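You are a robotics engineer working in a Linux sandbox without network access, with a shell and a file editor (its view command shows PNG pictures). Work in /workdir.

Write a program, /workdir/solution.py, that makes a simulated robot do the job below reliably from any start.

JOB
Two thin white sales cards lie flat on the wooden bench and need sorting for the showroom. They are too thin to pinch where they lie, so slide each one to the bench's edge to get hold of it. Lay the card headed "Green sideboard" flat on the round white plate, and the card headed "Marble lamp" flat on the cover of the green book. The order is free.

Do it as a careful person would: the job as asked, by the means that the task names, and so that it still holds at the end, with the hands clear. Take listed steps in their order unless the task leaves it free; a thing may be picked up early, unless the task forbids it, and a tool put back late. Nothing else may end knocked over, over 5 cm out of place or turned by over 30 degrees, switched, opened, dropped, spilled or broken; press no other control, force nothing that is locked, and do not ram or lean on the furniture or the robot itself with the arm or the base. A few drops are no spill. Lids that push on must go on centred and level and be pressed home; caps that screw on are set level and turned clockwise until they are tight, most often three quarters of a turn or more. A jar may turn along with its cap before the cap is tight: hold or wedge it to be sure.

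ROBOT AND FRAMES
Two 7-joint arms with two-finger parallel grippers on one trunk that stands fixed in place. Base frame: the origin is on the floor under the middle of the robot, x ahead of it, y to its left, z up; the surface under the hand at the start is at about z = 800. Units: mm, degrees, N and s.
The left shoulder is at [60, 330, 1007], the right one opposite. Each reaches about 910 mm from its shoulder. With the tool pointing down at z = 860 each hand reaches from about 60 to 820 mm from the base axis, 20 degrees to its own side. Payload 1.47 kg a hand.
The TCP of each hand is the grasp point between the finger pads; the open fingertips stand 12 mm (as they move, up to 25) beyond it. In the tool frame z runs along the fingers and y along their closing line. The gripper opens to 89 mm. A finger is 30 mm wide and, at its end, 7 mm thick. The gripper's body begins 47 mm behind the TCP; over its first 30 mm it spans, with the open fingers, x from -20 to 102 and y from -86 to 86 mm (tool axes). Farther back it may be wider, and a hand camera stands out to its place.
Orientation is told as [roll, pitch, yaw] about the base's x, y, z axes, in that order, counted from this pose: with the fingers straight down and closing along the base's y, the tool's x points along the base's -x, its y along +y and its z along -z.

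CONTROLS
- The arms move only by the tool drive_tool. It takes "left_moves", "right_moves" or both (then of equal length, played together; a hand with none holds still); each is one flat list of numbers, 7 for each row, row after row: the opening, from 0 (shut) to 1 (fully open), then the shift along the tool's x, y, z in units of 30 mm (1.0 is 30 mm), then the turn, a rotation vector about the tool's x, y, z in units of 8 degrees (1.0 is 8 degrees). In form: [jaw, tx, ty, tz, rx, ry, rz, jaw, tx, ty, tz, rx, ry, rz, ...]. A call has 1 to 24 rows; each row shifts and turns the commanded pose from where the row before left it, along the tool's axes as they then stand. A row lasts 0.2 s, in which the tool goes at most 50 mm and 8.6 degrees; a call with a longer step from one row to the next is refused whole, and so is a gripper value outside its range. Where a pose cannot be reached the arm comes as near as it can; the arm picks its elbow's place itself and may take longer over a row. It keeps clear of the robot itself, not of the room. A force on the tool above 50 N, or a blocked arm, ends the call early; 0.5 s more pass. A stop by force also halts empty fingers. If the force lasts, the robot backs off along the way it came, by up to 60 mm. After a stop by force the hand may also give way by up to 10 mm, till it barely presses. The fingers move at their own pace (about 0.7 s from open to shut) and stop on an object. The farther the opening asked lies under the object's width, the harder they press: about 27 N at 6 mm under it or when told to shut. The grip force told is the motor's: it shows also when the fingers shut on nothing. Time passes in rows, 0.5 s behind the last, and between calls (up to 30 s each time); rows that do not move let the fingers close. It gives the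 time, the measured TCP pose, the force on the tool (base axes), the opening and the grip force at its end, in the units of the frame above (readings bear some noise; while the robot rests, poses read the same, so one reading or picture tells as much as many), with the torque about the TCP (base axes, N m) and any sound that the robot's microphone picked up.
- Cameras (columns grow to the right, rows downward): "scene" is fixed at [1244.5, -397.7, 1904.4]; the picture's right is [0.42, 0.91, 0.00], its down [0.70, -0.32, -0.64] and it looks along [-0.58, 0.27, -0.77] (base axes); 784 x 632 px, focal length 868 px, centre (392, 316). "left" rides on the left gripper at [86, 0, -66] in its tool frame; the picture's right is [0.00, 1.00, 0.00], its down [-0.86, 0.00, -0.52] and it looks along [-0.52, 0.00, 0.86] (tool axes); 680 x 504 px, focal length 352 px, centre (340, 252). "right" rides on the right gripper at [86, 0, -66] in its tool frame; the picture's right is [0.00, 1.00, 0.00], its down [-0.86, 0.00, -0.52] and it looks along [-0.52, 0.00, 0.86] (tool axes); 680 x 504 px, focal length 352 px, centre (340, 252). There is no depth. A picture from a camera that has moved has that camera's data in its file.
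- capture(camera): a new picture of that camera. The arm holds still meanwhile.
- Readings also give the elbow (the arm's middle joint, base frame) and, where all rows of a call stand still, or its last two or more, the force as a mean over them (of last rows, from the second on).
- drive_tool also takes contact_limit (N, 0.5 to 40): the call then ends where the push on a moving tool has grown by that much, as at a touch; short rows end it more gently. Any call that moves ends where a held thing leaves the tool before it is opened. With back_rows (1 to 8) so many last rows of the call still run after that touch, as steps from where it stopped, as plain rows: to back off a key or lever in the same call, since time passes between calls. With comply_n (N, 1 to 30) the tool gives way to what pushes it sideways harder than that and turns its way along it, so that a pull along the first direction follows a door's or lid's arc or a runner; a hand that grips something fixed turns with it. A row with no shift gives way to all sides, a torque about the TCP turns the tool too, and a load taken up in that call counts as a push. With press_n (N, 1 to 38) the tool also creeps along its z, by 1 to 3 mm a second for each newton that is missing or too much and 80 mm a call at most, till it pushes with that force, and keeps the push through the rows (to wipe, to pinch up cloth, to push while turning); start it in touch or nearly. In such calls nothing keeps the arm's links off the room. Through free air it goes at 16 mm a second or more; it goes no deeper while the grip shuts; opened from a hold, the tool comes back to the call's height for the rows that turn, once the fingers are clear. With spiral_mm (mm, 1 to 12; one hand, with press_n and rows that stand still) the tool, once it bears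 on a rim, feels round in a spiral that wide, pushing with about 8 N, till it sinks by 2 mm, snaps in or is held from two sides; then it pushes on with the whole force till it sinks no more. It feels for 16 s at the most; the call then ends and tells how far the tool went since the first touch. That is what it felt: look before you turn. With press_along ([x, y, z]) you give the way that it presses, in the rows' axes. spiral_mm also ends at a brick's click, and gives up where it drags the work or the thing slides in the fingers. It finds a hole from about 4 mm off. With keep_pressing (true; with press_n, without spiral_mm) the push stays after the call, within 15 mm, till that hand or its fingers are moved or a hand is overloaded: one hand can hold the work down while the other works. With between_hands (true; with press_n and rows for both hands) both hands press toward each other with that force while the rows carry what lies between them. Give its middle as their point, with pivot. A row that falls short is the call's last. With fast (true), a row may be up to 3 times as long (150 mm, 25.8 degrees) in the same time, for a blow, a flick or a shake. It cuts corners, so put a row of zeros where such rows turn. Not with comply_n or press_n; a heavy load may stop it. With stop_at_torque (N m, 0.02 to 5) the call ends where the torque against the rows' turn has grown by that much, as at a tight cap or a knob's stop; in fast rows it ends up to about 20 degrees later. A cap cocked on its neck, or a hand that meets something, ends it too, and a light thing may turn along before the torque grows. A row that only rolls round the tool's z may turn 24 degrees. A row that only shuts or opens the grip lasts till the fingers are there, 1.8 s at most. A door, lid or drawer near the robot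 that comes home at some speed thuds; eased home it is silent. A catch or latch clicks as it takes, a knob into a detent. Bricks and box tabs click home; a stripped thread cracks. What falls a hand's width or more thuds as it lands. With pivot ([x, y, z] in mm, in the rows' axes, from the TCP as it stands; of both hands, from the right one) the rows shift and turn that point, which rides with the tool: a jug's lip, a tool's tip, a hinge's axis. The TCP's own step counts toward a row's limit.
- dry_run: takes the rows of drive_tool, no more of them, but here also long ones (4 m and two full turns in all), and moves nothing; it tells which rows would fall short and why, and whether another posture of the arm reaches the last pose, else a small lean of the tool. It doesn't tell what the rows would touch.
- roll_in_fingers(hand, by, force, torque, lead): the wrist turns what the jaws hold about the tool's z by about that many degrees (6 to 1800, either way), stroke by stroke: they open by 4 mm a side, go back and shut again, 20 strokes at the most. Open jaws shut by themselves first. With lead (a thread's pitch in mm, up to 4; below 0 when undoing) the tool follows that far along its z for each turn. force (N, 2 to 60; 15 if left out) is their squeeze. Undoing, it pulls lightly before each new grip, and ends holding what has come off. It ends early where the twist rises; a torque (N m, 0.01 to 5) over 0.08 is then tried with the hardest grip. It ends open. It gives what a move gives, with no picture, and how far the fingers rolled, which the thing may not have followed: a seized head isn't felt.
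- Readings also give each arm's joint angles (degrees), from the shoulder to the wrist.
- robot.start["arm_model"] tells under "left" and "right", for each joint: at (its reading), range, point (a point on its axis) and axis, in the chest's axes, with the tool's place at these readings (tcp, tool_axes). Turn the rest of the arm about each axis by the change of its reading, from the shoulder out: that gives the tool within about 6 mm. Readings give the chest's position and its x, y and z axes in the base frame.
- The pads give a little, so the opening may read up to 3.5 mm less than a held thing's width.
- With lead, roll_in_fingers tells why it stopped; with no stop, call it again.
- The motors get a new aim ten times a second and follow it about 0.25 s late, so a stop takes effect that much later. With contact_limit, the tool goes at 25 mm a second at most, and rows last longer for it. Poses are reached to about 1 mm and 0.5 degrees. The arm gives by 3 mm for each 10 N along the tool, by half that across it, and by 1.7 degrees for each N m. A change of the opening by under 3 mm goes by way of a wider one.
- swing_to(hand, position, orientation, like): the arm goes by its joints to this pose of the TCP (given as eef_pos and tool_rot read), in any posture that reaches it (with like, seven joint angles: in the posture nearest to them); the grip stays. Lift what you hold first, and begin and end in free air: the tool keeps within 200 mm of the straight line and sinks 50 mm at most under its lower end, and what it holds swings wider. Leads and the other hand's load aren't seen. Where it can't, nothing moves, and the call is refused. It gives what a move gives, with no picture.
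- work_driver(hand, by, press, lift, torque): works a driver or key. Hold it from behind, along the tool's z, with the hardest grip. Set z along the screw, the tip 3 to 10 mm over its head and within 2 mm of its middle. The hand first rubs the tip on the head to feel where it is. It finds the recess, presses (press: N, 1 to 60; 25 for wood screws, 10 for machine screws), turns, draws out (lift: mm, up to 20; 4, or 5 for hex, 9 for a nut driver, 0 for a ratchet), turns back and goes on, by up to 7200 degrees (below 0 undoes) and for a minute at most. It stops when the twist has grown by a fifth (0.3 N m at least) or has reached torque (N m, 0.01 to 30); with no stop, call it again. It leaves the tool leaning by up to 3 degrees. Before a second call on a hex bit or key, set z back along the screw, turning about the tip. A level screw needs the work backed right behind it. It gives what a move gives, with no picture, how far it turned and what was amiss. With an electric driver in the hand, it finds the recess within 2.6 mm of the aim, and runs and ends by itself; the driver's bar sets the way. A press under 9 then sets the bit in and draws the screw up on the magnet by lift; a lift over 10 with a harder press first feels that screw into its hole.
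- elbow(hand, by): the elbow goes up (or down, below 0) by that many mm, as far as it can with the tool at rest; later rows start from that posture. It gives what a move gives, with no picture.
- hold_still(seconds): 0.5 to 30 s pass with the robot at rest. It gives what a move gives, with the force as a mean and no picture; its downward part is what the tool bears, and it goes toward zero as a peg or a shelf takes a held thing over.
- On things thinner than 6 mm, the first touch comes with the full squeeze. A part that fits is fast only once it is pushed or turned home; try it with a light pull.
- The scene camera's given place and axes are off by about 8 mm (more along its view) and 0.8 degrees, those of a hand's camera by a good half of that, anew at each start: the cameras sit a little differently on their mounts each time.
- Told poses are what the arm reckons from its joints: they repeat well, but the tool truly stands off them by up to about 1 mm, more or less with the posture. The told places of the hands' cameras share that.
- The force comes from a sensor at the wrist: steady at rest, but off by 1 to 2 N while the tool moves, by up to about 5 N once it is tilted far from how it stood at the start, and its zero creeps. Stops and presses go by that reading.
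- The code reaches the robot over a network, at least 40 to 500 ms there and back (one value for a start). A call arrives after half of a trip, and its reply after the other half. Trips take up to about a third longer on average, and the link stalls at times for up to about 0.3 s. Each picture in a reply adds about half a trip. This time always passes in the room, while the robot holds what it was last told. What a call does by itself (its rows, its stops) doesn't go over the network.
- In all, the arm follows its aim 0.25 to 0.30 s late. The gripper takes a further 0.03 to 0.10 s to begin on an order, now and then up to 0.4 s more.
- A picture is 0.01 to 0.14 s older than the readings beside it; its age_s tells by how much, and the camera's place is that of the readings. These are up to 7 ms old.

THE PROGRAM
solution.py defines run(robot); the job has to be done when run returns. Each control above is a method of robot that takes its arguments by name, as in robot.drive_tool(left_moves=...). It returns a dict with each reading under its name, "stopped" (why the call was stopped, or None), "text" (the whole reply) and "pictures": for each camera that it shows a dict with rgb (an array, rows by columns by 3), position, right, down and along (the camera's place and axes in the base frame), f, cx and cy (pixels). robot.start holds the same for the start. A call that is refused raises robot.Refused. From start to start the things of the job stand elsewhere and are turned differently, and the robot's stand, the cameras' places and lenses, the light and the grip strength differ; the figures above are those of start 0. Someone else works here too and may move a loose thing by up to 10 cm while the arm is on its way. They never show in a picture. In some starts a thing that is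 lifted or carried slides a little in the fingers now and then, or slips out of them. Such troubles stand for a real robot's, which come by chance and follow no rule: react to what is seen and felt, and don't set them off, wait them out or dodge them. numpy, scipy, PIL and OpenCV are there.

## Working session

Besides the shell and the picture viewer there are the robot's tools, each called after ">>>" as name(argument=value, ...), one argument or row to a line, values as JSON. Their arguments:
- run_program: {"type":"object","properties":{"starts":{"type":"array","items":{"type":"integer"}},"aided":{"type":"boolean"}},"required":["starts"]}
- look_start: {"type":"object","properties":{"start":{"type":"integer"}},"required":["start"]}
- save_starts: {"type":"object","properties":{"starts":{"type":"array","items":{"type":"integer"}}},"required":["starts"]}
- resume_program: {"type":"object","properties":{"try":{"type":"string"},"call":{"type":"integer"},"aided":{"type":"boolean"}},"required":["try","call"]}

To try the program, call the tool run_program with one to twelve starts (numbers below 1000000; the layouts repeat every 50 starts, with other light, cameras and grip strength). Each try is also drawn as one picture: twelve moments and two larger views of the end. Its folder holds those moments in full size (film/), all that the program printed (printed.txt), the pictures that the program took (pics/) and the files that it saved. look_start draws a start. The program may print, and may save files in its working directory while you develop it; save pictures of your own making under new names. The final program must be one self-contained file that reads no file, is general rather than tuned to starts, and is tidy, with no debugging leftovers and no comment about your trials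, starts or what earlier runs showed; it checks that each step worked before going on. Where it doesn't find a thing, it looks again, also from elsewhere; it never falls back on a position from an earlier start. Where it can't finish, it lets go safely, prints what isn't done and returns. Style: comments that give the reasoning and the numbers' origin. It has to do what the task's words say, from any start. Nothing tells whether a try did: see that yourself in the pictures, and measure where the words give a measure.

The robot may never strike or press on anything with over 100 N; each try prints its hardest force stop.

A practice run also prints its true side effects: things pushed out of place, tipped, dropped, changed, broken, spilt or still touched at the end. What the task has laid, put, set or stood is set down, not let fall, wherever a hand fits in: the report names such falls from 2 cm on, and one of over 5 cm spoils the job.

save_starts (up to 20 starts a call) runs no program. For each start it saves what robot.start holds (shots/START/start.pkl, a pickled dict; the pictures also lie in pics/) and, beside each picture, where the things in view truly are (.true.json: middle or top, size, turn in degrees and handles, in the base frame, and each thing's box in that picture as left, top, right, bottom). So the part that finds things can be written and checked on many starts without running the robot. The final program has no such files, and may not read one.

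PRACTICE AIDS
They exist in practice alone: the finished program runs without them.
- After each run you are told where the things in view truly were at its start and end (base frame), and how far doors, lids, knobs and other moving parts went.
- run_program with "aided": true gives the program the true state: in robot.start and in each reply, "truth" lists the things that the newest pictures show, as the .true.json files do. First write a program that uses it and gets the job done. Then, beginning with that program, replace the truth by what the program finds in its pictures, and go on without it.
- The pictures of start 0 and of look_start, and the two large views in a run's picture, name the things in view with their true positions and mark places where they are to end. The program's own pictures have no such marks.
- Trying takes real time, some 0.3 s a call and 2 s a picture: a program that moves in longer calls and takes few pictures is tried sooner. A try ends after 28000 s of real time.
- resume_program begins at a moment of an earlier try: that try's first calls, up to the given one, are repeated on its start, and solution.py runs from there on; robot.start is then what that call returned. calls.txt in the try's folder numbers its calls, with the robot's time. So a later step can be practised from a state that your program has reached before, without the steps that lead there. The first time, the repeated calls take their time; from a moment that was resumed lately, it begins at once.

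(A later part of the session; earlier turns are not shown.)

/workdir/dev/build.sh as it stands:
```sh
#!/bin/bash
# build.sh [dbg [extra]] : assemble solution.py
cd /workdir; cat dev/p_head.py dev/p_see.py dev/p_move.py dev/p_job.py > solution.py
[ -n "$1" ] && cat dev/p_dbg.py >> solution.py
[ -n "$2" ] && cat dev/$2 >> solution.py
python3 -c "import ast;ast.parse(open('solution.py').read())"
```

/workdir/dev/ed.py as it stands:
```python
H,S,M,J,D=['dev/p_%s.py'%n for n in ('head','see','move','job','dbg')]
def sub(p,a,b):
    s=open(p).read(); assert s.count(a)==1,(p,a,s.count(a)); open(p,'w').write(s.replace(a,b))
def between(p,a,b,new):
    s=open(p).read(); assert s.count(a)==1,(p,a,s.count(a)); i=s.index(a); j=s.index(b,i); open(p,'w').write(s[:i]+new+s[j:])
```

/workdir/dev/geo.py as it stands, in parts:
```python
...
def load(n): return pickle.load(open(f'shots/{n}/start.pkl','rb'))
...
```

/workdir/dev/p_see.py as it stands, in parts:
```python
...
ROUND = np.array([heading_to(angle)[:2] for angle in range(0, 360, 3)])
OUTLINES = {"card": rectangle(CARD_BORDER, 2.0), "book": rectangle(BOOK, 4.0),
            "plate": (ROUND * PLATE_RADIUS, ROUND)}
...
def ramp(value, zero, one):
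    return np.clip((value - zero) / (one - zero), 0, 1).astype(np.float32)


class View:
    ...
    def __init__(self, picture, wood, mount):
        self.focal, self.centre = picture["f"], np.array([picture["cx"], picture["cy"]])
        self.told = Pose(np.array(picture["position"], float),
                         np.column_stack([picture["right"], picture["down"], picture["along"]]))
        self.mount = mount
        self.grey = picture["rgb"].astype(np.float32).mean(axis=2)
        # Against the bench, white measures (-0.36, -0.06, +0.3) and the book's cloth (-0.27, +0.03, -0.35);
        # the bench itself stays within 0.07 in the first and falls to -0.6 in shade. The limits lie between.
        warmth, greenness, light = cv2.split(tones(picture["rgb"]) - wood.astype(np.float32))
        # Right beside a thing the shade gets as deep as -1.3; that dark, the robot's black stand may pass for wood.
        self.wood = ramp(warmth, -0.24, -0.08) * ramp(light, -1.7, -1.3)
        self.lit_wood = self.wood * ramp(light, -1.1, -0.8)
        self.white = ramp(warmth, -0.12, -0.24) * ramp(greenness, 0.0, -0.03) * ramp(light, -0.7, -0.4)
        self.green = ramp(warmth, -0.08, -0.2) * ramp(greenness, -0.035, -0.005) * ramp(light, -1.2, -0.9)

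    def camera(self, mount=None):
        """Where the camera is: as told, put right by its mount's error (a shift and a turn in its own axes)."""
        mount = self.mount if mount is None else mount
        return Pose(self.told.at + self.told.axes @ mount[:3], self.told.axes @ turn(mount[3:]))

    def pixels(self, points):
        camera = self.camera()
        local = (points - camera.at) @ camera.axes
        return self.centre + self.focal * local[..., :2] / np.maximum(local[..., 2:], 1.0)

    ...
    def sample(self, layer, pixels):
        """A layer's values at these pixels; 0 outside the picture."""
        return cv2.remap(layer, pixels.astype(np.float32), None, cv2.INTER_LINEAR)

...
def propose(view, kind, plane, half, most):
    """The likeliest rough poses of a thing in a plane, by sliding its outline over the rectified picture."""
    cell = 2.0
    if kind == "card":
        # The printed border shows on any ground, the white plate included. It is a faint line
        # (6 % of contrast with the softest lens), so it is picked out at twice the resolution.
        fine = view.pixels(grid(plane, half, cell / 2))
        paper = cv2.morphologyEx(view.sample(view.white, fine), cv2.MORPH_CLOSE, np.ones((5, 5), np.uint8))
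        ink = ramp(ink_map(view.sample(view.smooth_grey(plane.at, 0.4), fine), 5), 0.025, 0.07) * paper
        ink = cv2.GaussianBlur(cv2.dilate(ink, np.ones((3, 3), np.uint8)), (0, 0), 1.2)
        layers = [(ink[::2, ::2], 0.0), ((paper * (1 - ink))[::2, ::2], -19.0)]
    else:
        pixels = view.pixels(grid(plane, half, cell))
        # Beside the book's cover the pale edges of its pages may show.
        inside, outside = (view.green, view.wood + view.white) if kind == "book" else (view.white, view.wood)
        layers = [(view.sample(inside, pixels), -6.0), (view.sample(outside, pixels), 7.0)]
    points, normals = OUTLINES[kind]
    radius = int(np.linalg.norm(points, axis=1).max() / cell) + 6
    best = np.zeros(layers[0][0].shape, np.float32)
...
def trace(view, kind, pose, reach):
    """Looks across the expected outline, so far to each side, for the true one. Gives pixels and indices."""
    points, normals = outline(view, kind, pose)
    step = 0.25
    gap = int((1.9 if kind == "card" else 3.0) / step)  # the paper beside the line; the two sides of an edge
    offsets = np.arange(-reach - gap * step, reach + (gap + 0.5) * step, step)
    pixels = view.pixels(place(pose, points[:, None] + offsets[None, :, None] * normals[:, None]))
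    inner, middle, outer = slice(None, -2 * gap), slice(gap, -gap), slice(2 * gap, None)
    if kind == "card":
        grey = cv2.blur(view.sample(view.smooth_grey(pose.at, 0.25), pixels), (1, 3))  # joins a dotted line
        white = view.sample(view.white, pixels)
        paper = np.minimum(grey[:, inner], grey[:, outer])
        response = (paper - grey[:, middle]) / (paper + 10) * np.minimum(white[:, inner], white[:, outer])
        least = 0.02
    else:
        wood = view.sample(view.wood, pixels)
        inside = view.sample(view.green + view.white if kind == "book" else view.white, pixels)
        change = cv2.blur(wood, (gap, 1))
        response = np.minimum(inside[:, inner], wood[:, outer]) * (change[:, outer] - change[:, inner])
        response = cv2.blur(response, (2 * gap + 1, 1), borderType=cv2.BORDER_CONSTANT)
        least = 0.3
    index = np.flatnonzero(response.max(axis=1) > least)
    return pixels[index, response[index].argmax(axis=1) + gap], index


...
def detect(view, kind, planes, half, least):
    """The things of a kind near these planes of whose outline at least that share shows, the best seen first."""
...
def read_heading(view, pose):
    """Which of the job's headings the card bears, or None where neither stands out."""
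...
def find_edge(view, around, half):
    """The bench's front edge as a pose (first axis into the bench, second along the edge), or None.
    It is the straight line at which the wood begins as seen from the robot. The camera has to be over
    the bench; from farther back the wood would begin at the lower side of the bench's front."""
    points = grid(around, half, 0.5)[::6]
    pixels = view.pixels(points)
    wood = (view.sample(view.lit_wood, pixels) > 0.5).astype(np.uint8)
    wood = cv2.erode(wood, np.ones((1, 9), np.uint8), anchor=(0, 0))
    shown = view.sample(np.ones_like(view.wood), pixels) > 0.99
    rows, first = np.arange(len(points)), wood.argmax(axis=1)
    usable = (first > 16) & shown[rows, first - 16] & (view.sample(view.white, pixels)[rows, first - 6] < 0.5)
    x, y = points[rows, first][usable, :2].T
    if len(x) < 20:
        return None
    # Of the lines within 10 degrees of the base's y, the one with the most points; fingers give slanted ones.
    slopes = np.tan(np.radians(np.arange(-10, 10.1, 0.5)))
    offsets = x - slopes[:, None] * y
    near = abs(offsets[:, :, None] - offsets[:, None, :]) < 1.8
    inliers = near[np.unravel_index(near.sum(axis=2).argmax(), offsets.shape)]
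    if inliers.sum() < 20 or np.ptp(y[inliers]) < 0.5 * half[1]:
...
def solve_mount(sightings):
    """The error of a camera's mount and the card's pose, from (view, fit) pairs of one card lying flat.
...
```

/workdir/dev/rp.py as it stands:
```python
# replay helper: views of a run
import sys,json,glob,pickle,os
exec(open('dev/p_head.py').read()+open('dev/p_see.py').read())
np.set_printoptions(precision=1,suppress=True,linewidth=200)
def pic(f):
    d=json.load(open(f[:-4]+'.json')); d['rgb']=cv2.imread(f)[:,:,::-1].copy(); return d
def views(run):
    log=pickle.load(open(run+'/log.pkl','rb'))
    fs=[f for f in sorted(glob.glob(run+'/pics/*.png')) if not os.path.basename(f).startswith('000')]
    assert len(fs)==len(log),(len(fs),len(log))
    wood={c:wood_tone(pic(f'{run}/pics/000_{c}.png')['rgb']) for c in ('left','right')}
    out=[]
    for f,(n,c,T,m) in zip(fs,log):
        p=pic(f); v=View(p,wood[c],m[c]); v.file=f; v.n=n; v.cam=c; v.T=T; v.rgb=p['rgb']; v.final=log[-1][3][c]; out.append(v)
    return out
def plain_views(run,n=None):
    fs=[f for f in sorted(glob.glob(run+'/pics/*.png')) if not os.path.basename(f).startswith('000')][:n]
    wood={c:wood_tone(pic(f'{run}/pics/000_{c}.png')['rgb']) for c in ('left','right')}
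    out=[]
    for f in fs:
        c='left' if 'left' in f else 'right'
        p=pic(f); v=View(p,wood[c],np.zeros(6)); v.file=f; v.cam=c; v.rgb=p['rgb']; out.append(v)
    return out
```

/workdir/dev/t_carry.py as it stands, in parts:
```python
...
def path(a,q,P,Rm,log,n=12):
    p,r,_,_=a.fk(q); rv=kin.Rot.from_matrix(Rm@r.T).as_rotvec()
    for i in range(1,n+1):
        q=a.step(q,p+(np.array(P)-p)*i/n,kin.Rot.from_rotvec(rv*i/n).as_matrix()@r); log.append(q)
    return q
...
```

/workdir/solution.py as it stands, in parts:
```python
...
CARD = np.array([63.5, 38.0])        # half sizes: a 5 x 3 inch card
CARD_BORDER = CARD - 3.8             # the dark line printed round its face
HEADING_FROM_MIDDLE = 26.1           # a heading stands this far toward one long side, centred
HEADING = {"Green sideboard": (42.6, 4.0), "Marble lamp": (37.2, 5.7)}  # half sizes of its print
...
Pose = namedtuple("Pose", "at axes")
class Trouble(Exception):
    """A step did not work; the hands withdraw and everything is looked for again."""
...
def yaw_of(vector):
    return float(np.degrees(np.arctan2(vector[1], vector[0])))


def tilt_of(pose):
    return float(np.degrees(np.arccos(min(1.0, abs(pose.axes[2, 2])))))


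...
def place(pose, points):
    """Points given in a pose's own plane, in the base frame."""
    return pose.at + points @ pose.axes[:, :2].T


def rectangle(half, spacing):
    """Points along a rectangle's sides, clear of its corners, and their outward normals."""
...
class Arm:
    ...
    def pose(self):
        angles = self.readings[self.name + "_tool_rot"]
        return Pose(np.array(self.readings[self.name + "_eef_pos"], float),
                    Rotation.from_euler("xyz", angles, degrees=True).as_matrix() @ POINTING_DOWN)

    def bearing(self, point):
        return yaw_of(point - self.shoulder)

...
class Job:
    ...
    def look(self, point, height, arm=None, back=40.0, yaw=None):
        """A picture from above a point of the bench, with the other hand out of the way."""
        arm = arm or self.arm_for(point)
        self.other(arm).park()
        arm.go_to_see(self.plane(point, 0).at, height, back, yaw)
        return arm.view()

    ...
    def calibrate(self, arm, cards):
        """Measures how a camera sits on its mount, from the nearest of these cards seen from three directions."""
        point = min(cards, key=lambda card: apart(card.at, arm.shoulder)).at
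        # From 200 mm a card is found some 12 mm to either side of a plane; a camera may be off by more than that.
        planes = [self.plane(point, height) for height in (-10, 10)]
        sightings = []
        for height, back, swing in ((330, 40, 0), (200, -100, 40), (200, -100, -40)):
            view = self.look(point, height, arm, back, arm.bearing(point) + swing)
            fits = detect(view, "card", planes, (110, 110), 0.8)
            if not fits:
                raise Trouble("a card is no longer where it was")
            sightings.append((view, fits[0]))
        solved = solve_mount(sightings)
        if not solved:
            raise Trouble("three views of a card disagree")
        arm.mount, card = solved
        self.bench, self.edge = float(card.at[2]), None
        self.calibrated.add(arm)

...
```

```bash
cd /workdir; cp dev/p_see.py dev/p_see_053.py; cp solution.py dev/good_053.py; python3 - <<'E'
exec(open('dev/ed.py').read())
sub(H,"""CARD_BORDER = CARD - 3.8             # the dark line printed round its face
""","""BORDER_INSET = 3.8                   # a dark line is printed round its face, this far in
""")
sub(S,"rectangle(CARD_BORDER, 2.0)","rectangle(CARD - BORDER_INSET, 2.0)")
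sub(S,"""        self.green = ramp(""","""        # With much dark floor in the picture a camera may overexpose: paper reaches 255 and its print fades out.
        self.burnt = ramp(self.grey, 235, 250)
        self.green = ramp(""")
# keep burnt after green
s=open(S).read()
a=s.index("        # With much dark floor"); b=s.index("        self.green = ramp("); c=s.index("\n",b)+1
s=s[:a]+s[b:c]+s[a:b]+s[c:]; open(S,'w').write(s)
sub(S,"""        ink = cv2.GaussianBlur(cv2.dilate(ink, np.ones((3, 3), np.uint8)), (0, 0), 1.2)
""","""        # On burnt-out paper the line is drawn in where it has to be.
        burnt = cv2.morphologyEx(view.sample(view.burnt, fine), cv2.MORPH_CLOSE, np.ones((7, 7), np.uint8))
        depth = cv2.distanceTransform((burnt > 0.1).astype(np.uint8), cv2.DIST_L2, 3) * cell / 2
        ink = np.maximum(ink, burnt * (abs(depth - BORDER_INSET) < 0.6))
        ink = cv2.GaussianBlur(cv2.dilate(ink, np.ones((3, 3), np.uint8)), (0, 0), 1.2)
""")
sub(S,"""    pixels = view.pixels(place(pose, points[:, None] + offsets[None, :, None] * normals[:, None]))
""","""    pixels, farther_out = (view.pixels(place(pose, points[:, None] + (offsets + more)[:, None] * normals[:, None]))
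                           for more in (0.0, BORDER_INSET))
""")
sub(S,"""        least = 0.02
""","""        least = 0.02
        # Where the line is burnt out, the card's own edge stands in for it: a fall by 25 grey levels or more.
        dark = cv2.blur(view.sample(255 - view.grey, farther_out), (2 * gap + 1, 1))
        fall = (dark[:, outer] - dark[:, inner]) * view.sample(view.burnt, pixels)[:, middle]
        response = np.where(response.max(axis=1, keepdims=True) > least, response, fall * least / 25)
""")
sub(S,"""    usable = (first > 16) & shown[rows, first - 16] & (view.sample(view.white, pixels)[rows, first - 6] < 0.5)
""","""    # Wood also begins behind a card that stands out; unlike a pale floor, that is brighter than the wood.
    white, grey = view.sample(view.white, pixels), view.sample(view.grey, pixels)
    card = (white[rows, first - 6] > 0.5) & (grey[rows, first - 6] > grey[rows, first])
    usable = (first > 16) & shown[rows, first - 16] & ~card
""")
between(J,"        for height, back, swing in ((330, 40, 0)","        solved = solve_mount",
'''        for height, backs, swing in ((330, (40, 130), 0), (200, (-100, 50), 40), (200, (-100, 50), -40)):
            for back in backs:  # where glare hides the card, it is seen from the other side
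                view = self.look(point, height, arm, back, arm.bearing(point) + swing)
                fits = detect(view, "card", planes, (110, 110), 0.8)
                if fits:
                    sightings.append((view, fits[0]))
                    break
            else:
                raise Trouble("a card is no longer where it was")
''')
E
dev/build.sh; awk 'length>120{print FILENAME": "FNR": "length}' solution.py; python3 - <<'E'
exec(open('dev/rp.py').read())
vs={os.path.basename(v.file)[:3]:v for v in plain_views('runs/053_start416',20)}; t=[]; s=[]
for k in ('014','018','045','048','052','061'):
    v=vs[k]; f=detect(v,'card',[Pose(np.array([360,-158,z]),np.eye(3)) for z in (790.,810.)],(110,110),0.3)[0]
    e=find_edge(v,Pose(np.array([340,-150,800.]),np.eye(3)),(160,280))
    print(k,f.pose.at,round(yaw_of(f.pose.axes[:,0]),1),round(tilt_of(f.pose),1),round(f.seen,2),read_heading(v,f.pose),'edge',e and e.at)
    if k in ('045','048','052'): s.append((v,f))
m,c=solve_mount(s); print(m,c.at,yaw_of(c.axes[:,0]))
E
```

```text
014 [ 358.5 -160.9  811.7] 87.2 2.0 1.0 Marble lamp edge None
018 [ 360.4 -161.3  814.5] 87.1 2.4 0.98 Marble lamp edge [ 321.6 -145.7  800. ]
045 [ 359.  -158.1  812.5] 87.0 1.9 1.0 Marble lamp edge [ 322.2 -100.   800. ]
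048 [ 359.3 -151.4  808.5] 87.0 1.0 1.0 Marble lamp edge [ 319.  -173.1  800. ]
052 [ 364.5 -162.3  807.5] 87.2 1.0 1.0 None edge [ 323.1 -114.5  800. ]
061 [ 359.3 -160.6  812.2] 87.1 2.7 1.0 Marble lamp edge None
[-0.8  3.9 11.   0.   0.1  0.1] [ 355.4 -160.1  801.1] 87.09818650171962
```

```bash
cd /workdir; cat > dev/t_reg.py <<'E'
import sys,glob,json,os,cv2,numpy as np
from multiprocessing import Pool
cv2.setNumThreads(1)
head=open('dev/p_head.py').read()
O={};N={}
exec(head+"\nCARD_BORDER=CARD-3.8\n"+open('dev/p_see_053.py').read(),O); exec(head+open('dev/p_see.py').read(),N)
def pic(f):
    d=json.load(open(f[:-4]+'.json')); d['rgb']=cv2.imread(f)[:,:,::-1].copy(); return d
def one(f):
    cam='left' if 'left' in f else 'right'; p=pic(f); res=[]
    for M in (O,N):
        v=M['View'](p,M['wood_tone'](pic(os.path.dirname(f)+f'/000_{cam}.png')['rgb']),np.zeros(6))
        c=v.camera(); d=c.axes[:,2]; q=c.at+d*(800-c.at[2])/d[2]; P=M['Pose']
        h=110 if c.at[2]<960 else 240
        fs=M['detect'](v,'card',[P(np.array([q[0],q[1],z]),np.eye(3)) for z in (803.,822.)],(h,h),0.45)
        e=M['find_edge'](v,P(np.array([320,c.at[1],800.]),np.eye(3)),(90,200))
        res.append(([(x.pose.at,x.seen) for x in fs],e and e.at[0]))
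    (a,ea),(b,eb)=res; msg=[]
    for at,s in a:
        m=[(np.linalg.norm(at-x),t) for x,t in b if np.linalg.norm(at[:2]-x[:2])<20]
        if not m: msg.append(f'LOST {at.round()} {s:.2f}') if s>0.55 else None
        elif m[0][0]>1.5 or abs(m[0][1]-s)>0.08: msg.append(f'chg d={m[0][0]:.1f} {s:.2f}->{m[0][1]:.2f}')
    for at,s in b:
        if s>0.55 and not [1 for x,t in a if np.linalg.norm(at[:2]-x[:2])<20]: msg.append(f'NEW {at.round()} {s:.2f}')
    if (ea is None)!=(eb is None) or ea and abs(ea-eb)>0.7: msg.append(f'edge {ea and round(ea,1)} -> {eb and round(eb,1)}')
    return f'{f[5:]} '+'; '.join(msg) if msg else ''
fs=[f for r in sys.argv[1:] for f in sorted(glob.glob(r+'/pics/*.png')) if '000_' not in f]
with Pool(2) as p: R=p.map(one,fs)
print(len(R),'pictures'); print('\n'.join(x for x in R if x))
E
time timeout 570 python3 dev/t_reg.py runs/026_start68 runs/050_start35 runs/048_start24 runs/048_start20
```

```text
189 pictures
026_start68/pics/062_right.png NEW [ 324. -188.  811.] 0.92
026_start68/pics/086_right.png chg d=0.3 0.83->1.00
026_start68/pics/145_right.png chg d=3.7 0.55->0.70
050_start35/pics/036_left.png edge None -> 313.3
050_start35/pics/075_right.png edge 312.0 -> 312.8
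050_start35/pics/094_right.png chg d=1.3 0.47->0.56
050_start35/pics/199_left.png edge 313.0 -> 313.8
050_start35/pics/218_left.png edge None -> 312.1
048_start24/pics/033_left.png edge 310.2 -> 311.7
048_start24/pics/036_left.png edge None -> 319.9
048_start24/pics/058_right.png edge 316.4 -> 315.4
048_start24/pics/074_left.png edge 313.3 -> 314.1
048_start24/pics/147_right.png edge None -> 313.5
048_start24/pics/168_right.png edge None -> 312.9
048_start24/pics/192_left.png edge None -> 317.2
048_start20/pics/019_left.png edge None -> 369.7
048_start20/pics/033_left.png edge 368.0 -> 368.9
048_start20/pics/036_left.png edge None -> 372.0
048_start20/pics/048_right.png edge 357.6 -> 359.3
048_start20/pics/082_left.png edge 366.9 -> 367.8
048_start20/pics/089_left.png edge 366.5 -> 367.6
048_start20/pics/093_left.png edge 366.2 -> 367.2
048_start20/pics/167_left.png edge None -> 368.3
real	2m5.019s
user	4m0.537s
sys	0m6.372s
```

>>> save_starts(
  starts=[1000,1001,1002,1003,1004,1005,1006,1007,1008,1009,1010,1011,1012,1013,1014,1015,1016,1017,1018,1019],
)

```text
shots/1000: start.pkl, pics/000_scene.true.json, pics/000_right.true.json, pics/000_left.true.json
shots/1001: start.pkl, pics/000_scene.true.json, pics/000_right.true.json, pics/000_left.true.json
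shots/1002: start.pkl, pics/000_scene.true.json, pics/000_right.true.json, pics/000_left.true.json
shots/1003: start.pkl, pics/000_scene.true.json, pics/000_right.true.json, pics/000_left.true.json
shots/1004: start.pkl, pics/000_scene.true.json, pics/000_right.true.json, pics/000_left.true.json
shots/1005: start.pkl, pics/000_scene.true.json, pics/000_right.true.json, pics/000_left.true.json
shots/1006: start.pkl, pics/000_scene.true.json, pics/000_right.true.json, pics/000_left.true.json
shots/1007: start.pkl, pics/000_scene.true.json, pics/000_right.true.json, pics/000_left.true.json
shots/1008: start.pkl, pics/000_scene.true.json, pics/000_right.true.json, pics/000_left.true.json
shots/1009: start.pkl, pics/000_scene.true.json, pics/000_right.true.json, pics/000_left.true.json
shots/1010: start.pkl, pics/000_scene.true.json, pics/000_right.true.json, pics/000_left.true.json
shots/1011: start.pkl, pics/000_scene.true.json, pics/000_right.true.json, pics/000_left.true.json
shots/1012: start.pkl, pics/000_scene.true.json, pics/000_right.true.json, pics/000_left.true.json
shots/1013: start.pkl, pics/000_scene.true.json, pics/000_right.true.json, pics/000_left.true.json
shots/1014: start.pkl, pics/000_scene.true.json, pics/000_right.true.json, pics/000_left.true.json
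shots/1015: start.pkl, pics/000_scene.true.json, pics/000_right.true.json, pics/000_left.true.json
shots/1016: start.pkl, pics/000_scene.true.json, pics/000_right.true.json, pics/000_left.true.json
shots/1017: start.pkl, pics/000_scene.true.json, pics/000_right.true.json, pics/000_left.true.json
shots/1018: start.pkl, pics/000_scene.true.json, pics/000_right.true.json, pics/000_left.true.json
shots/1019: start.pkl, pics/000_scene.true.json, pics/000_right.true.json, pics/000_left.true.json
```

```bash
cd /workdir; cat > dev/t_edge2.py <<'E'
exec(open('dev/rp.py').read())
from multiprocessing import Pool
cv2.setNumThreads(1)
O={}; exec(open('dev/p_head.py').read()+"\nCARD_BORDER=CARD-3.8\n"+open('dev/p_see_053.py').read(),O)
def one(run):
    out=[]
    for v in views(run):
        v.mount=v.final; c=v.camera()
        e0=find_edge(v,Pose(np.array([320,c.at[1],800.]),np.eye(3)),(90,200))
        if not e0: continue
        X=min((270,320,370),key=lambda x:abs(x-e0.at[0]))
        if c.at[2]<900: half=(16,130)
        elif 1070<c.at[2]<1090: half=(30,220)
        else: continue
        a=Pose(np.array([X,c.at[1],800.]),np.eye(3))
        o=O['find_edge'](v,a,half); n=find_edge(v,a,half)
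        out.append((half[0],o.at[0]-X if o else np.nan,n.at[0]-X if n else np.nan))
    return out
runs=[r for r in sorted(glob.glob('runs/04[079]*')) if os.path.exists(r+'/log.pkl')]
with Pool(2) as p: R=np.array(sum(p.map(one,runs),[]))
for h in (16,30):
    A=R[R[:,0]==h]
    for i,n in ((1,'old'),(2,'new')): print(h,n,len(A),'missing',np.isnan(A[:,i]).sum(),'mean %.2f sd %.2f min %.1f max %.1f'%(np.nanmean(A[:,i]),np.nanstd(A[:,i]),np.nanmin(A[:,i]),np.nanmax(A[:,i])))
E
timeout 500 python3 dev/t_edge2.py
cat > dev/t_cams.py <<'E'
import glob,cv2,numpy as np,sys
R=[]
for f in sorted(glob.glob('shots/*/pics/000_left.png')+glob.glob('shots/*/pics/000_right.png'))+['runs/053_start416/pics/000_right.png','runs/026_start68/pics/000_right.png','runs/048_start20/pics/000_left.png']:
    im=cv2.imread(f).astype(np.float32); g=im.mean(axis=2)
    br=g>np.median(g); w=np.median(im[br],axis=0)
    noise=np.median(abs(g-cv2.medianBlur(g,3))[br]); gx=abs(cv2.Sobel(g,cv2.CV_32F,1,0,ksize=1)); gs=abs(cv2.Sobel(cv2.GaussianBlur(g,(0,0),1.5),cv2.CV_32F,1,0,ksize=1))
    sharp=np.percentile(gx,99.8)/np.percentile(gs,99.8)
    R.append((f.split('/')[1]+' '+f[-9:-4],g.mean(),w.mean(),np.log(w[2]/w[0]),float(np.std((g-cv2.GaussianBlur(g,(0,0),1))[br&(gs<2)])),sharp))
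print(len(R),'name mean wood warmth noise sharp')
for i,n in ((1,'bright'),(3,'warm'),(4,'noise'),(5,'sharp')):
    S=sorted(R,key=lambda r:r[i]); print(n,'low ',[(r[0],round(float(r[i]),2)) for r in S[:4]]); print(n,'high',[(r[0],round(float(r[i]),2)) for r in S[::-1][:6]])
E
python3 dev/t_cams.py
```

```text
16 old 170 missing 8 mean -0.69 sd 1.34 min -4.1 max 4.1
16 new 170 missing 1 mean -0.56 sd 1.31 min -4.1 max 4.1
30 old 63 missing 0 mean -1.33 sd 0.71 min -3.4 max -0.2
30 new 63 missing 0 mean -1.26 sd 0.68 min -3.3 max -0.2
83 name mean wood warmth noise sharp
bright low  [('048_start20 _left', 79.19), ('1017 _left', 91.63), ('1013 right', 96.31), ('1014 _left', 97.4)]
bright high [('026_start68 right', 155.91), ('053_start416 right', 143.49), ('1 right', 134.72), ('1012 right', 134.07), ('1004 right', 133.69), ('1012 _left', 132.67)]
warm low  [('1017 _left', 0.37), ('5 _left', 0.39), ('7 _left', 0.4), ('11 right', 0.4)]
warm high [('2 right', 0.68), ('1006 _left', 0.6), ('2 _left', 0.59), ('10 _left', 0.59), ('1005 _left', 0.57), ('1013 right', 0.56)]
noise low  [('1005 _left', 1.07), ('8 _left', 1.18), ('1001 _left', 1.19), ('2 right', 1.22)]
noise high [('1004 right', 4.28), ('1013 right', 3.68), ('1009 right', 3.62), ('1011 _left', 3.29), ('6 right', 3.26), ('15 right', 3.24)]
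sharp low  [('1000 right', 1.55), ('18 right', 1.58), ('053_start416 right', 1.58), ('10 _left', 1.61)]
sharp high [('1012 _left', 3.8), ('1001 right', 3.71), ('17 right', 3.7), ('1004 _left', 3.66), ('1009 _left', 3.49), ('1012 right', 3.4)]
```

>>> save_starts(
  starts=[1020,1021,1022,1023,1024,1025,1026,1027,1028,1029,1030,1031,1032,1033,1034,1035,1036,1037,1038,1039],
)

```text
shots/1020: start.pkl, pics/000_scene.true.json, pics/000_right.true.json, pics/000_left.true.json
shots/1021: start.pkl, pics/000_scene.true.json, pics/000_right.true.json, pics/000_left.true.json
shots/1022: start.pkl, pics/000_scene.true.json, pics/000_right.true.json, pics/000_left.true.json
shots/1023: start.pkl, pics/000_scene.true.json, pics/000_right.true.json, pics/000_left.true.json
shots/1024: start.pkl, pics/000_scene.true.json, pics/000_right.true.json, pics/000_left.true.json
shots/1025: start.pkl, pics/000_scene.true.json, pics/000_right.true.json, pics/000_left.true.json
shots/1026: start.pkl, pics/000_scene.true.json, pics/000_right.true.json, pics/000_left.true.json
shots/1027: start.pkl, pics/000_scene.true.json, pics/000_right.true.json, pics/000_left.true.json
shots/1028: start.pkl, pics/000_scene.true.json, pics/000_right.true.json, pics/000_left.true.json
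shots/1029: start.pkl, pics/000_scene.true.json, pics/000_right.true.json, pics/000_left.true.json
shots/1030: start.pkl, pics/000_scene.true.json, pics/000_right.true.json, pics/000_left.true.json
shots/1031: start.pkl, pics/000_scene.true.json, pics/000_right.true.json, pics/000_left.true.json
shots/1032: start.pkl, pics/000_scene.true.json, pics/000_right.true.json, pics/000_left.true.json
shots/1033: start.pkl, pics/000_scene.true.json, pics/000_right.true.json, pics/000_left.true.json
shots/1034: start.pkl, pics/000_scene.true.json, pics/000_right.true.json, pics/000_left.true.json
shots/1035: start.pkl, pics/000_scene.true.json, pics/000_right.true.json, pics/000_left.true.json
shots/1036: start.pkl, pics/000_scene.true.json, pics/000_right.true.json, pics/000_left.true.json
shots/1037: start.pkl, pics/000_scene.true.json, pics/000_right.true.json, pics/000_left.true.json
shots/1038: start.pkl, pics/000_scene.true.json, pics/000_right.true.json, pics/000_left.true.json
shots/1039: start.pkl, pics/000_scene.true.json, pics/000_right.true.json, pics/000_left.true.json
```

>>> save_starts(
  starts=[1050,1051,1052,1053,1054,1055,1056,1057,1058,1059,1060,1061,1062,1063,1064,1065,1066,1067,1068,1069],
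)

```text
shots/1050: start.pkl, pics/000_scene.true.json, pics/000_right.true.json, pics/000_left.true.json
shots/1051: start.pkl, pics/000_scene.true.json, pics/000_right.true.json, pics/000_left.true.json
shots/1052: start.pkl, pics/000_scene.true.json, pics/000_right.true.json, pics/000_left.true.json
shots/1053: start.pkl, pics/000_scene.true.json, pics/000_right.true.json, pics/000_left.true.json
shots/1054: start.pkl, pics/000_scene.true.json, pics/000_right.true.json, pics/000_left.true.json
shots/1055: start.pkl, pics/000_scene.true.json, pics/000_right.true.json, pics/000_left.true.json
shots/1056: start.pkl, pics/000_scene.true.json, pics/000_right.true.json, pics/000_left.true.json
shots/1057: start.pkl, pics/000_scene.true.json, pics/000_right.true.json, pics/000_left.true.json
shots/1058: start.pkl, pics/000_scene.true.json, pics/000_right.true.json, pics/000_left.true.json
shots/1059: start.pkl, pics/000_scene.true.json, pics/000_right.true.json, pics/000_left.true.json
shots/1060: start.pkl, pics/000_scene.true.json, pics/000_right.true.json, pics/000_left.true.json
shots/1061: start.pkl, pics/000_scene.true.json, pics/000_right.true.json, pics/000_left.true.json
shots/1062: start.pkl, pics/000_scene.true.json, pics/000_right.true.json, pics/000_left.true.json
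shots/1063: start.pkl, pics/000_scene.true.json, pics/000_right.true.json, pics/000_left.true.json
shots/1064: start.pkl, pics/000_scene.true.json, pics/000_right.true.json, pics/000_left.true.json
shots/1065: start.pkl, pics/000_scene.true.json, pics/000_right.true.json, pics/000_left.true.json
shots/1066: start.pkl, pics/000_scene.true.json, pics/000_right.true.json, pics/000_left.true.json
shots/1067: start.pkl, pics/000_scene.true.json, pics/000_right.true.json, pics/000_left.true.json
shots/1068: start.pkl, pics/000_scene.true.json, pics/000_right.true.json, pics/000_left.true.json
shots/1069: start.pkl, pics/000_scene.true.json, pics/000_right.true.json, pics/000_left.true.json
```

>>> save_starts(
  starts=[1070,1071,1072,1073,1074,1075,1076,1077,1078,1079,1080,1081,1082,1083,1084,1085,1086,1087,1088,1089],
)

```text
shots/1070: start.pkl, pics/000_scene.true.json, pics/000_right.true.json, pics/000_left.true.json
shots/1071: start.pkl, pics/000_scene.true.json, pics/000_right.true.json, pics/000_left.true.json
shots/1072: start.pkl, pics/000_scene.true.json, pics/000_right.true.json, pics/000_left.true.json
shots/1073: start.pkl, pics/000_scene.true.json, pics/000_right.true.json, pics/000_left.true.json
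shots/1074: start.pkl, pics/000_scene.true.json, pics/000_right.true.json, pics/000_left.true.json
shots/1075: start.pkl, pics/000_scene.true.json, pics/000_right.true.json, pics/000_left.true.json
shots/1076: start.pkl, pics/000_scene.true.json, pics/000_right.true.json, pics/000_left.true.json
shots/1077: start.pkl, pics/000_scene.true.json, pics/000_right.true.json, pics/000_left.true.json
shots/1078: start.pkl, pics/000_scene.true.json, pics/000_right.true.json, pics/000_left.true.json
shots/1079: start.pkl, pics/000_scene.true.json, pics/000_right.true.json, pics/000_left.true.json
shots/1080: start.pkl, pics/000_scene.true.json, pics/000_right.true.json, pics/000_left.true.json
shots/1081: start.pkl, pics/000_scene.true.json, pics/000_right.true.json, pics/000_left.true.json
shots/1082: start.pkl, pics/000_scene.true.json, pics/000_right.true.json, pics/000_left.true.json
shots/1083: start.pkl, pics/000_scene.true.json, pics/000_right.true.json, pics/000_left.true.json
shots/1084: start.pkl, pics/000_scene.true.json, pics/000_right.true.json, pics/000_left.true.json
shots/1085: start.pkl, pics/000_scene.true.json, pics/000_right.true.json, pics/000_left.true.json
shots/1086: start.pkl, pics/000_scene.true.json, pics/000_right.true.json, pics/000_left.true.json
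shots/1087: start.pkl, pics/000_scene.true.json, pics/000_right.true.json, pics/000_left.true.json
shots/1088: start.pkl, pics/000_scene.true.json, pics/000_right.true.json, pics/000_left.true.json
shots/1089: start.pkl, pics/000_scene.true.json, pics/000_right.true.json, pics/000_left.true.json
```

>>> save_starts(
  starts=[1100,1101,1102,1103,1104,1105,1106,1107,1108,1109,1110,1111,1112,1113,1114,1115,1116,1117,1118,1119],
)

```text
shots/1100: start.pkl, pics/000_scene.true.json, pics/000_right.true.json, pics/000_left.true.json
shots/1101: start.pkl, pics/000_scene.true.json, pics/000_right.true.json, pics/000_left.true.json
shots/1102: start.pkl, pics/000_scene.true.json, pics/000_right.true.json, pics/000_left.true.json
shots/1103: start.pkl, pics/000_scene.true.json, pics/000_right.true.json, pics/000_left.true.json
shots/1104: start.pkl, pics/000_scene.true.json, pics/000_right.true.json, pics/000_left.true.json
shots/1105: start.pkl, pics/000_scene.true.json, pics/000_right.true.json, pics/000_left.true.json
shots/1106: start.pkl, pics/000_scene.true.json, pics/000_right.true.json, pics/000_left.true.json
shots/1107: start.pkl, pics/000_scene.true.json, pics/000_right.true.json, pics/000_left.true.json
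shots/1108: start.pkl, pics/000_scene.true.json, pics/000_right.true.json, pics/000_left.true.json
shots/1109: start.pkl, pics/000_scene.true.json, pics/000_right.true.json, pics/000_left.true.json
shots/1110: start.pkl, pics/000_scene.true.json, pics/000_right.true.json, pics/000_left.true.json
shots/1111: start.pkl, pics/000_scene.true.json, pics/000_right.true.json, pics/000_left.true.json
shots/1112: start.pkl, pics/000_scene.true.json, pics/000_right.true.json, pics/000_left.true.json
shots/1113: start.pkl, pics/000_scene.true.json, pics/000_right.true.json, pics/000_left.true.json
shots/1114: start.pkl, pics/000_scene.true.json, pics/000_right.true.json, pics/000_left.true.json
shots/1115: start.pkl, pics/000_scene.true.json, pics/000_right.true.json, pics/000_left.true.json
shots/1116: start.pkl, pics/000_scene.true.json, pics/000_right.true.json, pics/000_left.true.json
shots/1117: start.pkl, pics/000_scene.true.json, pics/000_right.true.json, pics/000_left.true.json
shots/1118: start.pkl, pics/000_scene.true.json, pics/000_right.true.json, pics/000_left.true.json
shots/1119: start.pkl, pics/000_scene.true.json, pics/000_right.true.json, pics/000_left.true.json
```

>>> save_starts(
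  starts=[1120,1121,1122,1123,1124,1125,1126,1127,1128,1129,1130,1131,1132,1133,1134,1135,1136,1137,1138,1139],
)

```text
shots/1120: start.pkl, pics/000_scene.true.json, pics/000_right.true.json, pics/000_left.true.json
shots/1121: start.pkl, pics/000_scene.true.json, pics/000_right.true.json, pics/000_left.true.json
shots/1122: start.pkl, pics/000_scene.true.json, pics/000_right.true.json, pics/000_left.true.json
shots/1123: start.pkl, pics/000_scene.true.json, pics/000_right.true.json, pics/000_left.true.json
shots/1124: start.pkl, pics/000_scene.true.json, pics/000_right.true.json, pics/000_left.true.json
shots/1125: start.pkl, pics/000_scene.true.json, pics/000_right.true.json, pics/000_left.true.json
shots/1126: start.pkl, pics/000_scene.true.json, pics/000_right.true.json, pics/000_left.true.json
shots/1127: start.pkl, pics/000_scene.true.json, pics/000_right.true.json, pics/000_left.true.json
shots/1128: start.pkl, pics/000_scene.true.json, pics/000_right.true.json, pics/000_left.true.json
shots/1129: start.pkl, pics/000_scene.true.json, pics/000_right.true.json, pics/000_left.true.json
shots/1130: start.pkl, pics/000_scene.true.json, pics/000_right.true.json, pics/000_left.true.json
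shots/1131: start.pkl, pics/000_scene.true.json, pics/000_right.true.json, pics/000_left.true.json
shots/1132: start.pkl, pics/000_scene.true.json, pics/000_right.true.json, pics/000_left.true.json
shots/1133: start.pkl, pics/000_scene.true.json, pics/000_right.true.json, pics/000_left.true.json
shots/1134: start.pkl, pics/000_scene.true.json, pics/000_right.true.json, pics/000_left.true.json
shots/1135: start.pkl, pics/000_scene.true.json, pics/000_right.true.json, pics/000_left.true.json
shots/1136: start.pkl, pics/000_scene.true.json, pics/000_right.true.json, pics/000_left.true.json
shots/1137: start.pkl, pics/000_scene.true.json, pics/000_right.true.json, pics/000_left.true.json
shots/1138: start.pkl, pics/000_scene.true.json, pics/000_right.true.json, pics/000_left.true.json
shots/1139: start.pkl, pics/000_scene.true.json, pics/000_right.true.json, pics/000_left.true.json
```

```bash
cd /workdir; python3 dev/t_cams.py
```

```text
283 name mean wood warmth noise sharp
bright low  [('048_start20 _left', 79.19), ('1024 _left', 82.8), ('1128 right', 90.55), ('1017 _left', 91.63)]
bright high [('026_start68 right', 155.91), ('1139 right', 150.85), ('1031 right', 149.51), ('1100 _left', 144.39), ('053_start416 right', 143.49), ('1060 _left', 135.28)]
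warm low  [('1083 _left', 0.3), ('1108 _left', 0.35), ('1121 _left', 0.35), ('1104 right', 0.36)]
warm high [('1105 _left', 0.68), ('2 right', 0.68), ('1082 right', 0.63), ('1085 right', 0.61), ('1006 _left', 0.6), ('2 _left', 0.59)]
noise low  [('1112 _left', 0.88), ('1005 _left', 1.07), ('1065 right', 1.09), ('1035 right', 1.11)]
noise high [('1004 right', 4.28), ('1026 right', 3.79), ('1026 _left', 3.71), ('1013 right', 3.68), ('1009 right', 3.62), ('1064 _left', 3.61)]
sharp low  [('1035 right', 1.53), ('1022 _left', 1.53), ('1000 right', 1.55), ('1089 right', 1.55)]
sharp high [('1106 _left', 4.59), ('1115 right', 4.0), ('1029 _left', 3.91), ('1138 _left', 3.87), ('1118 _left', 3.83), ('1012 _left', 3.8)]
```

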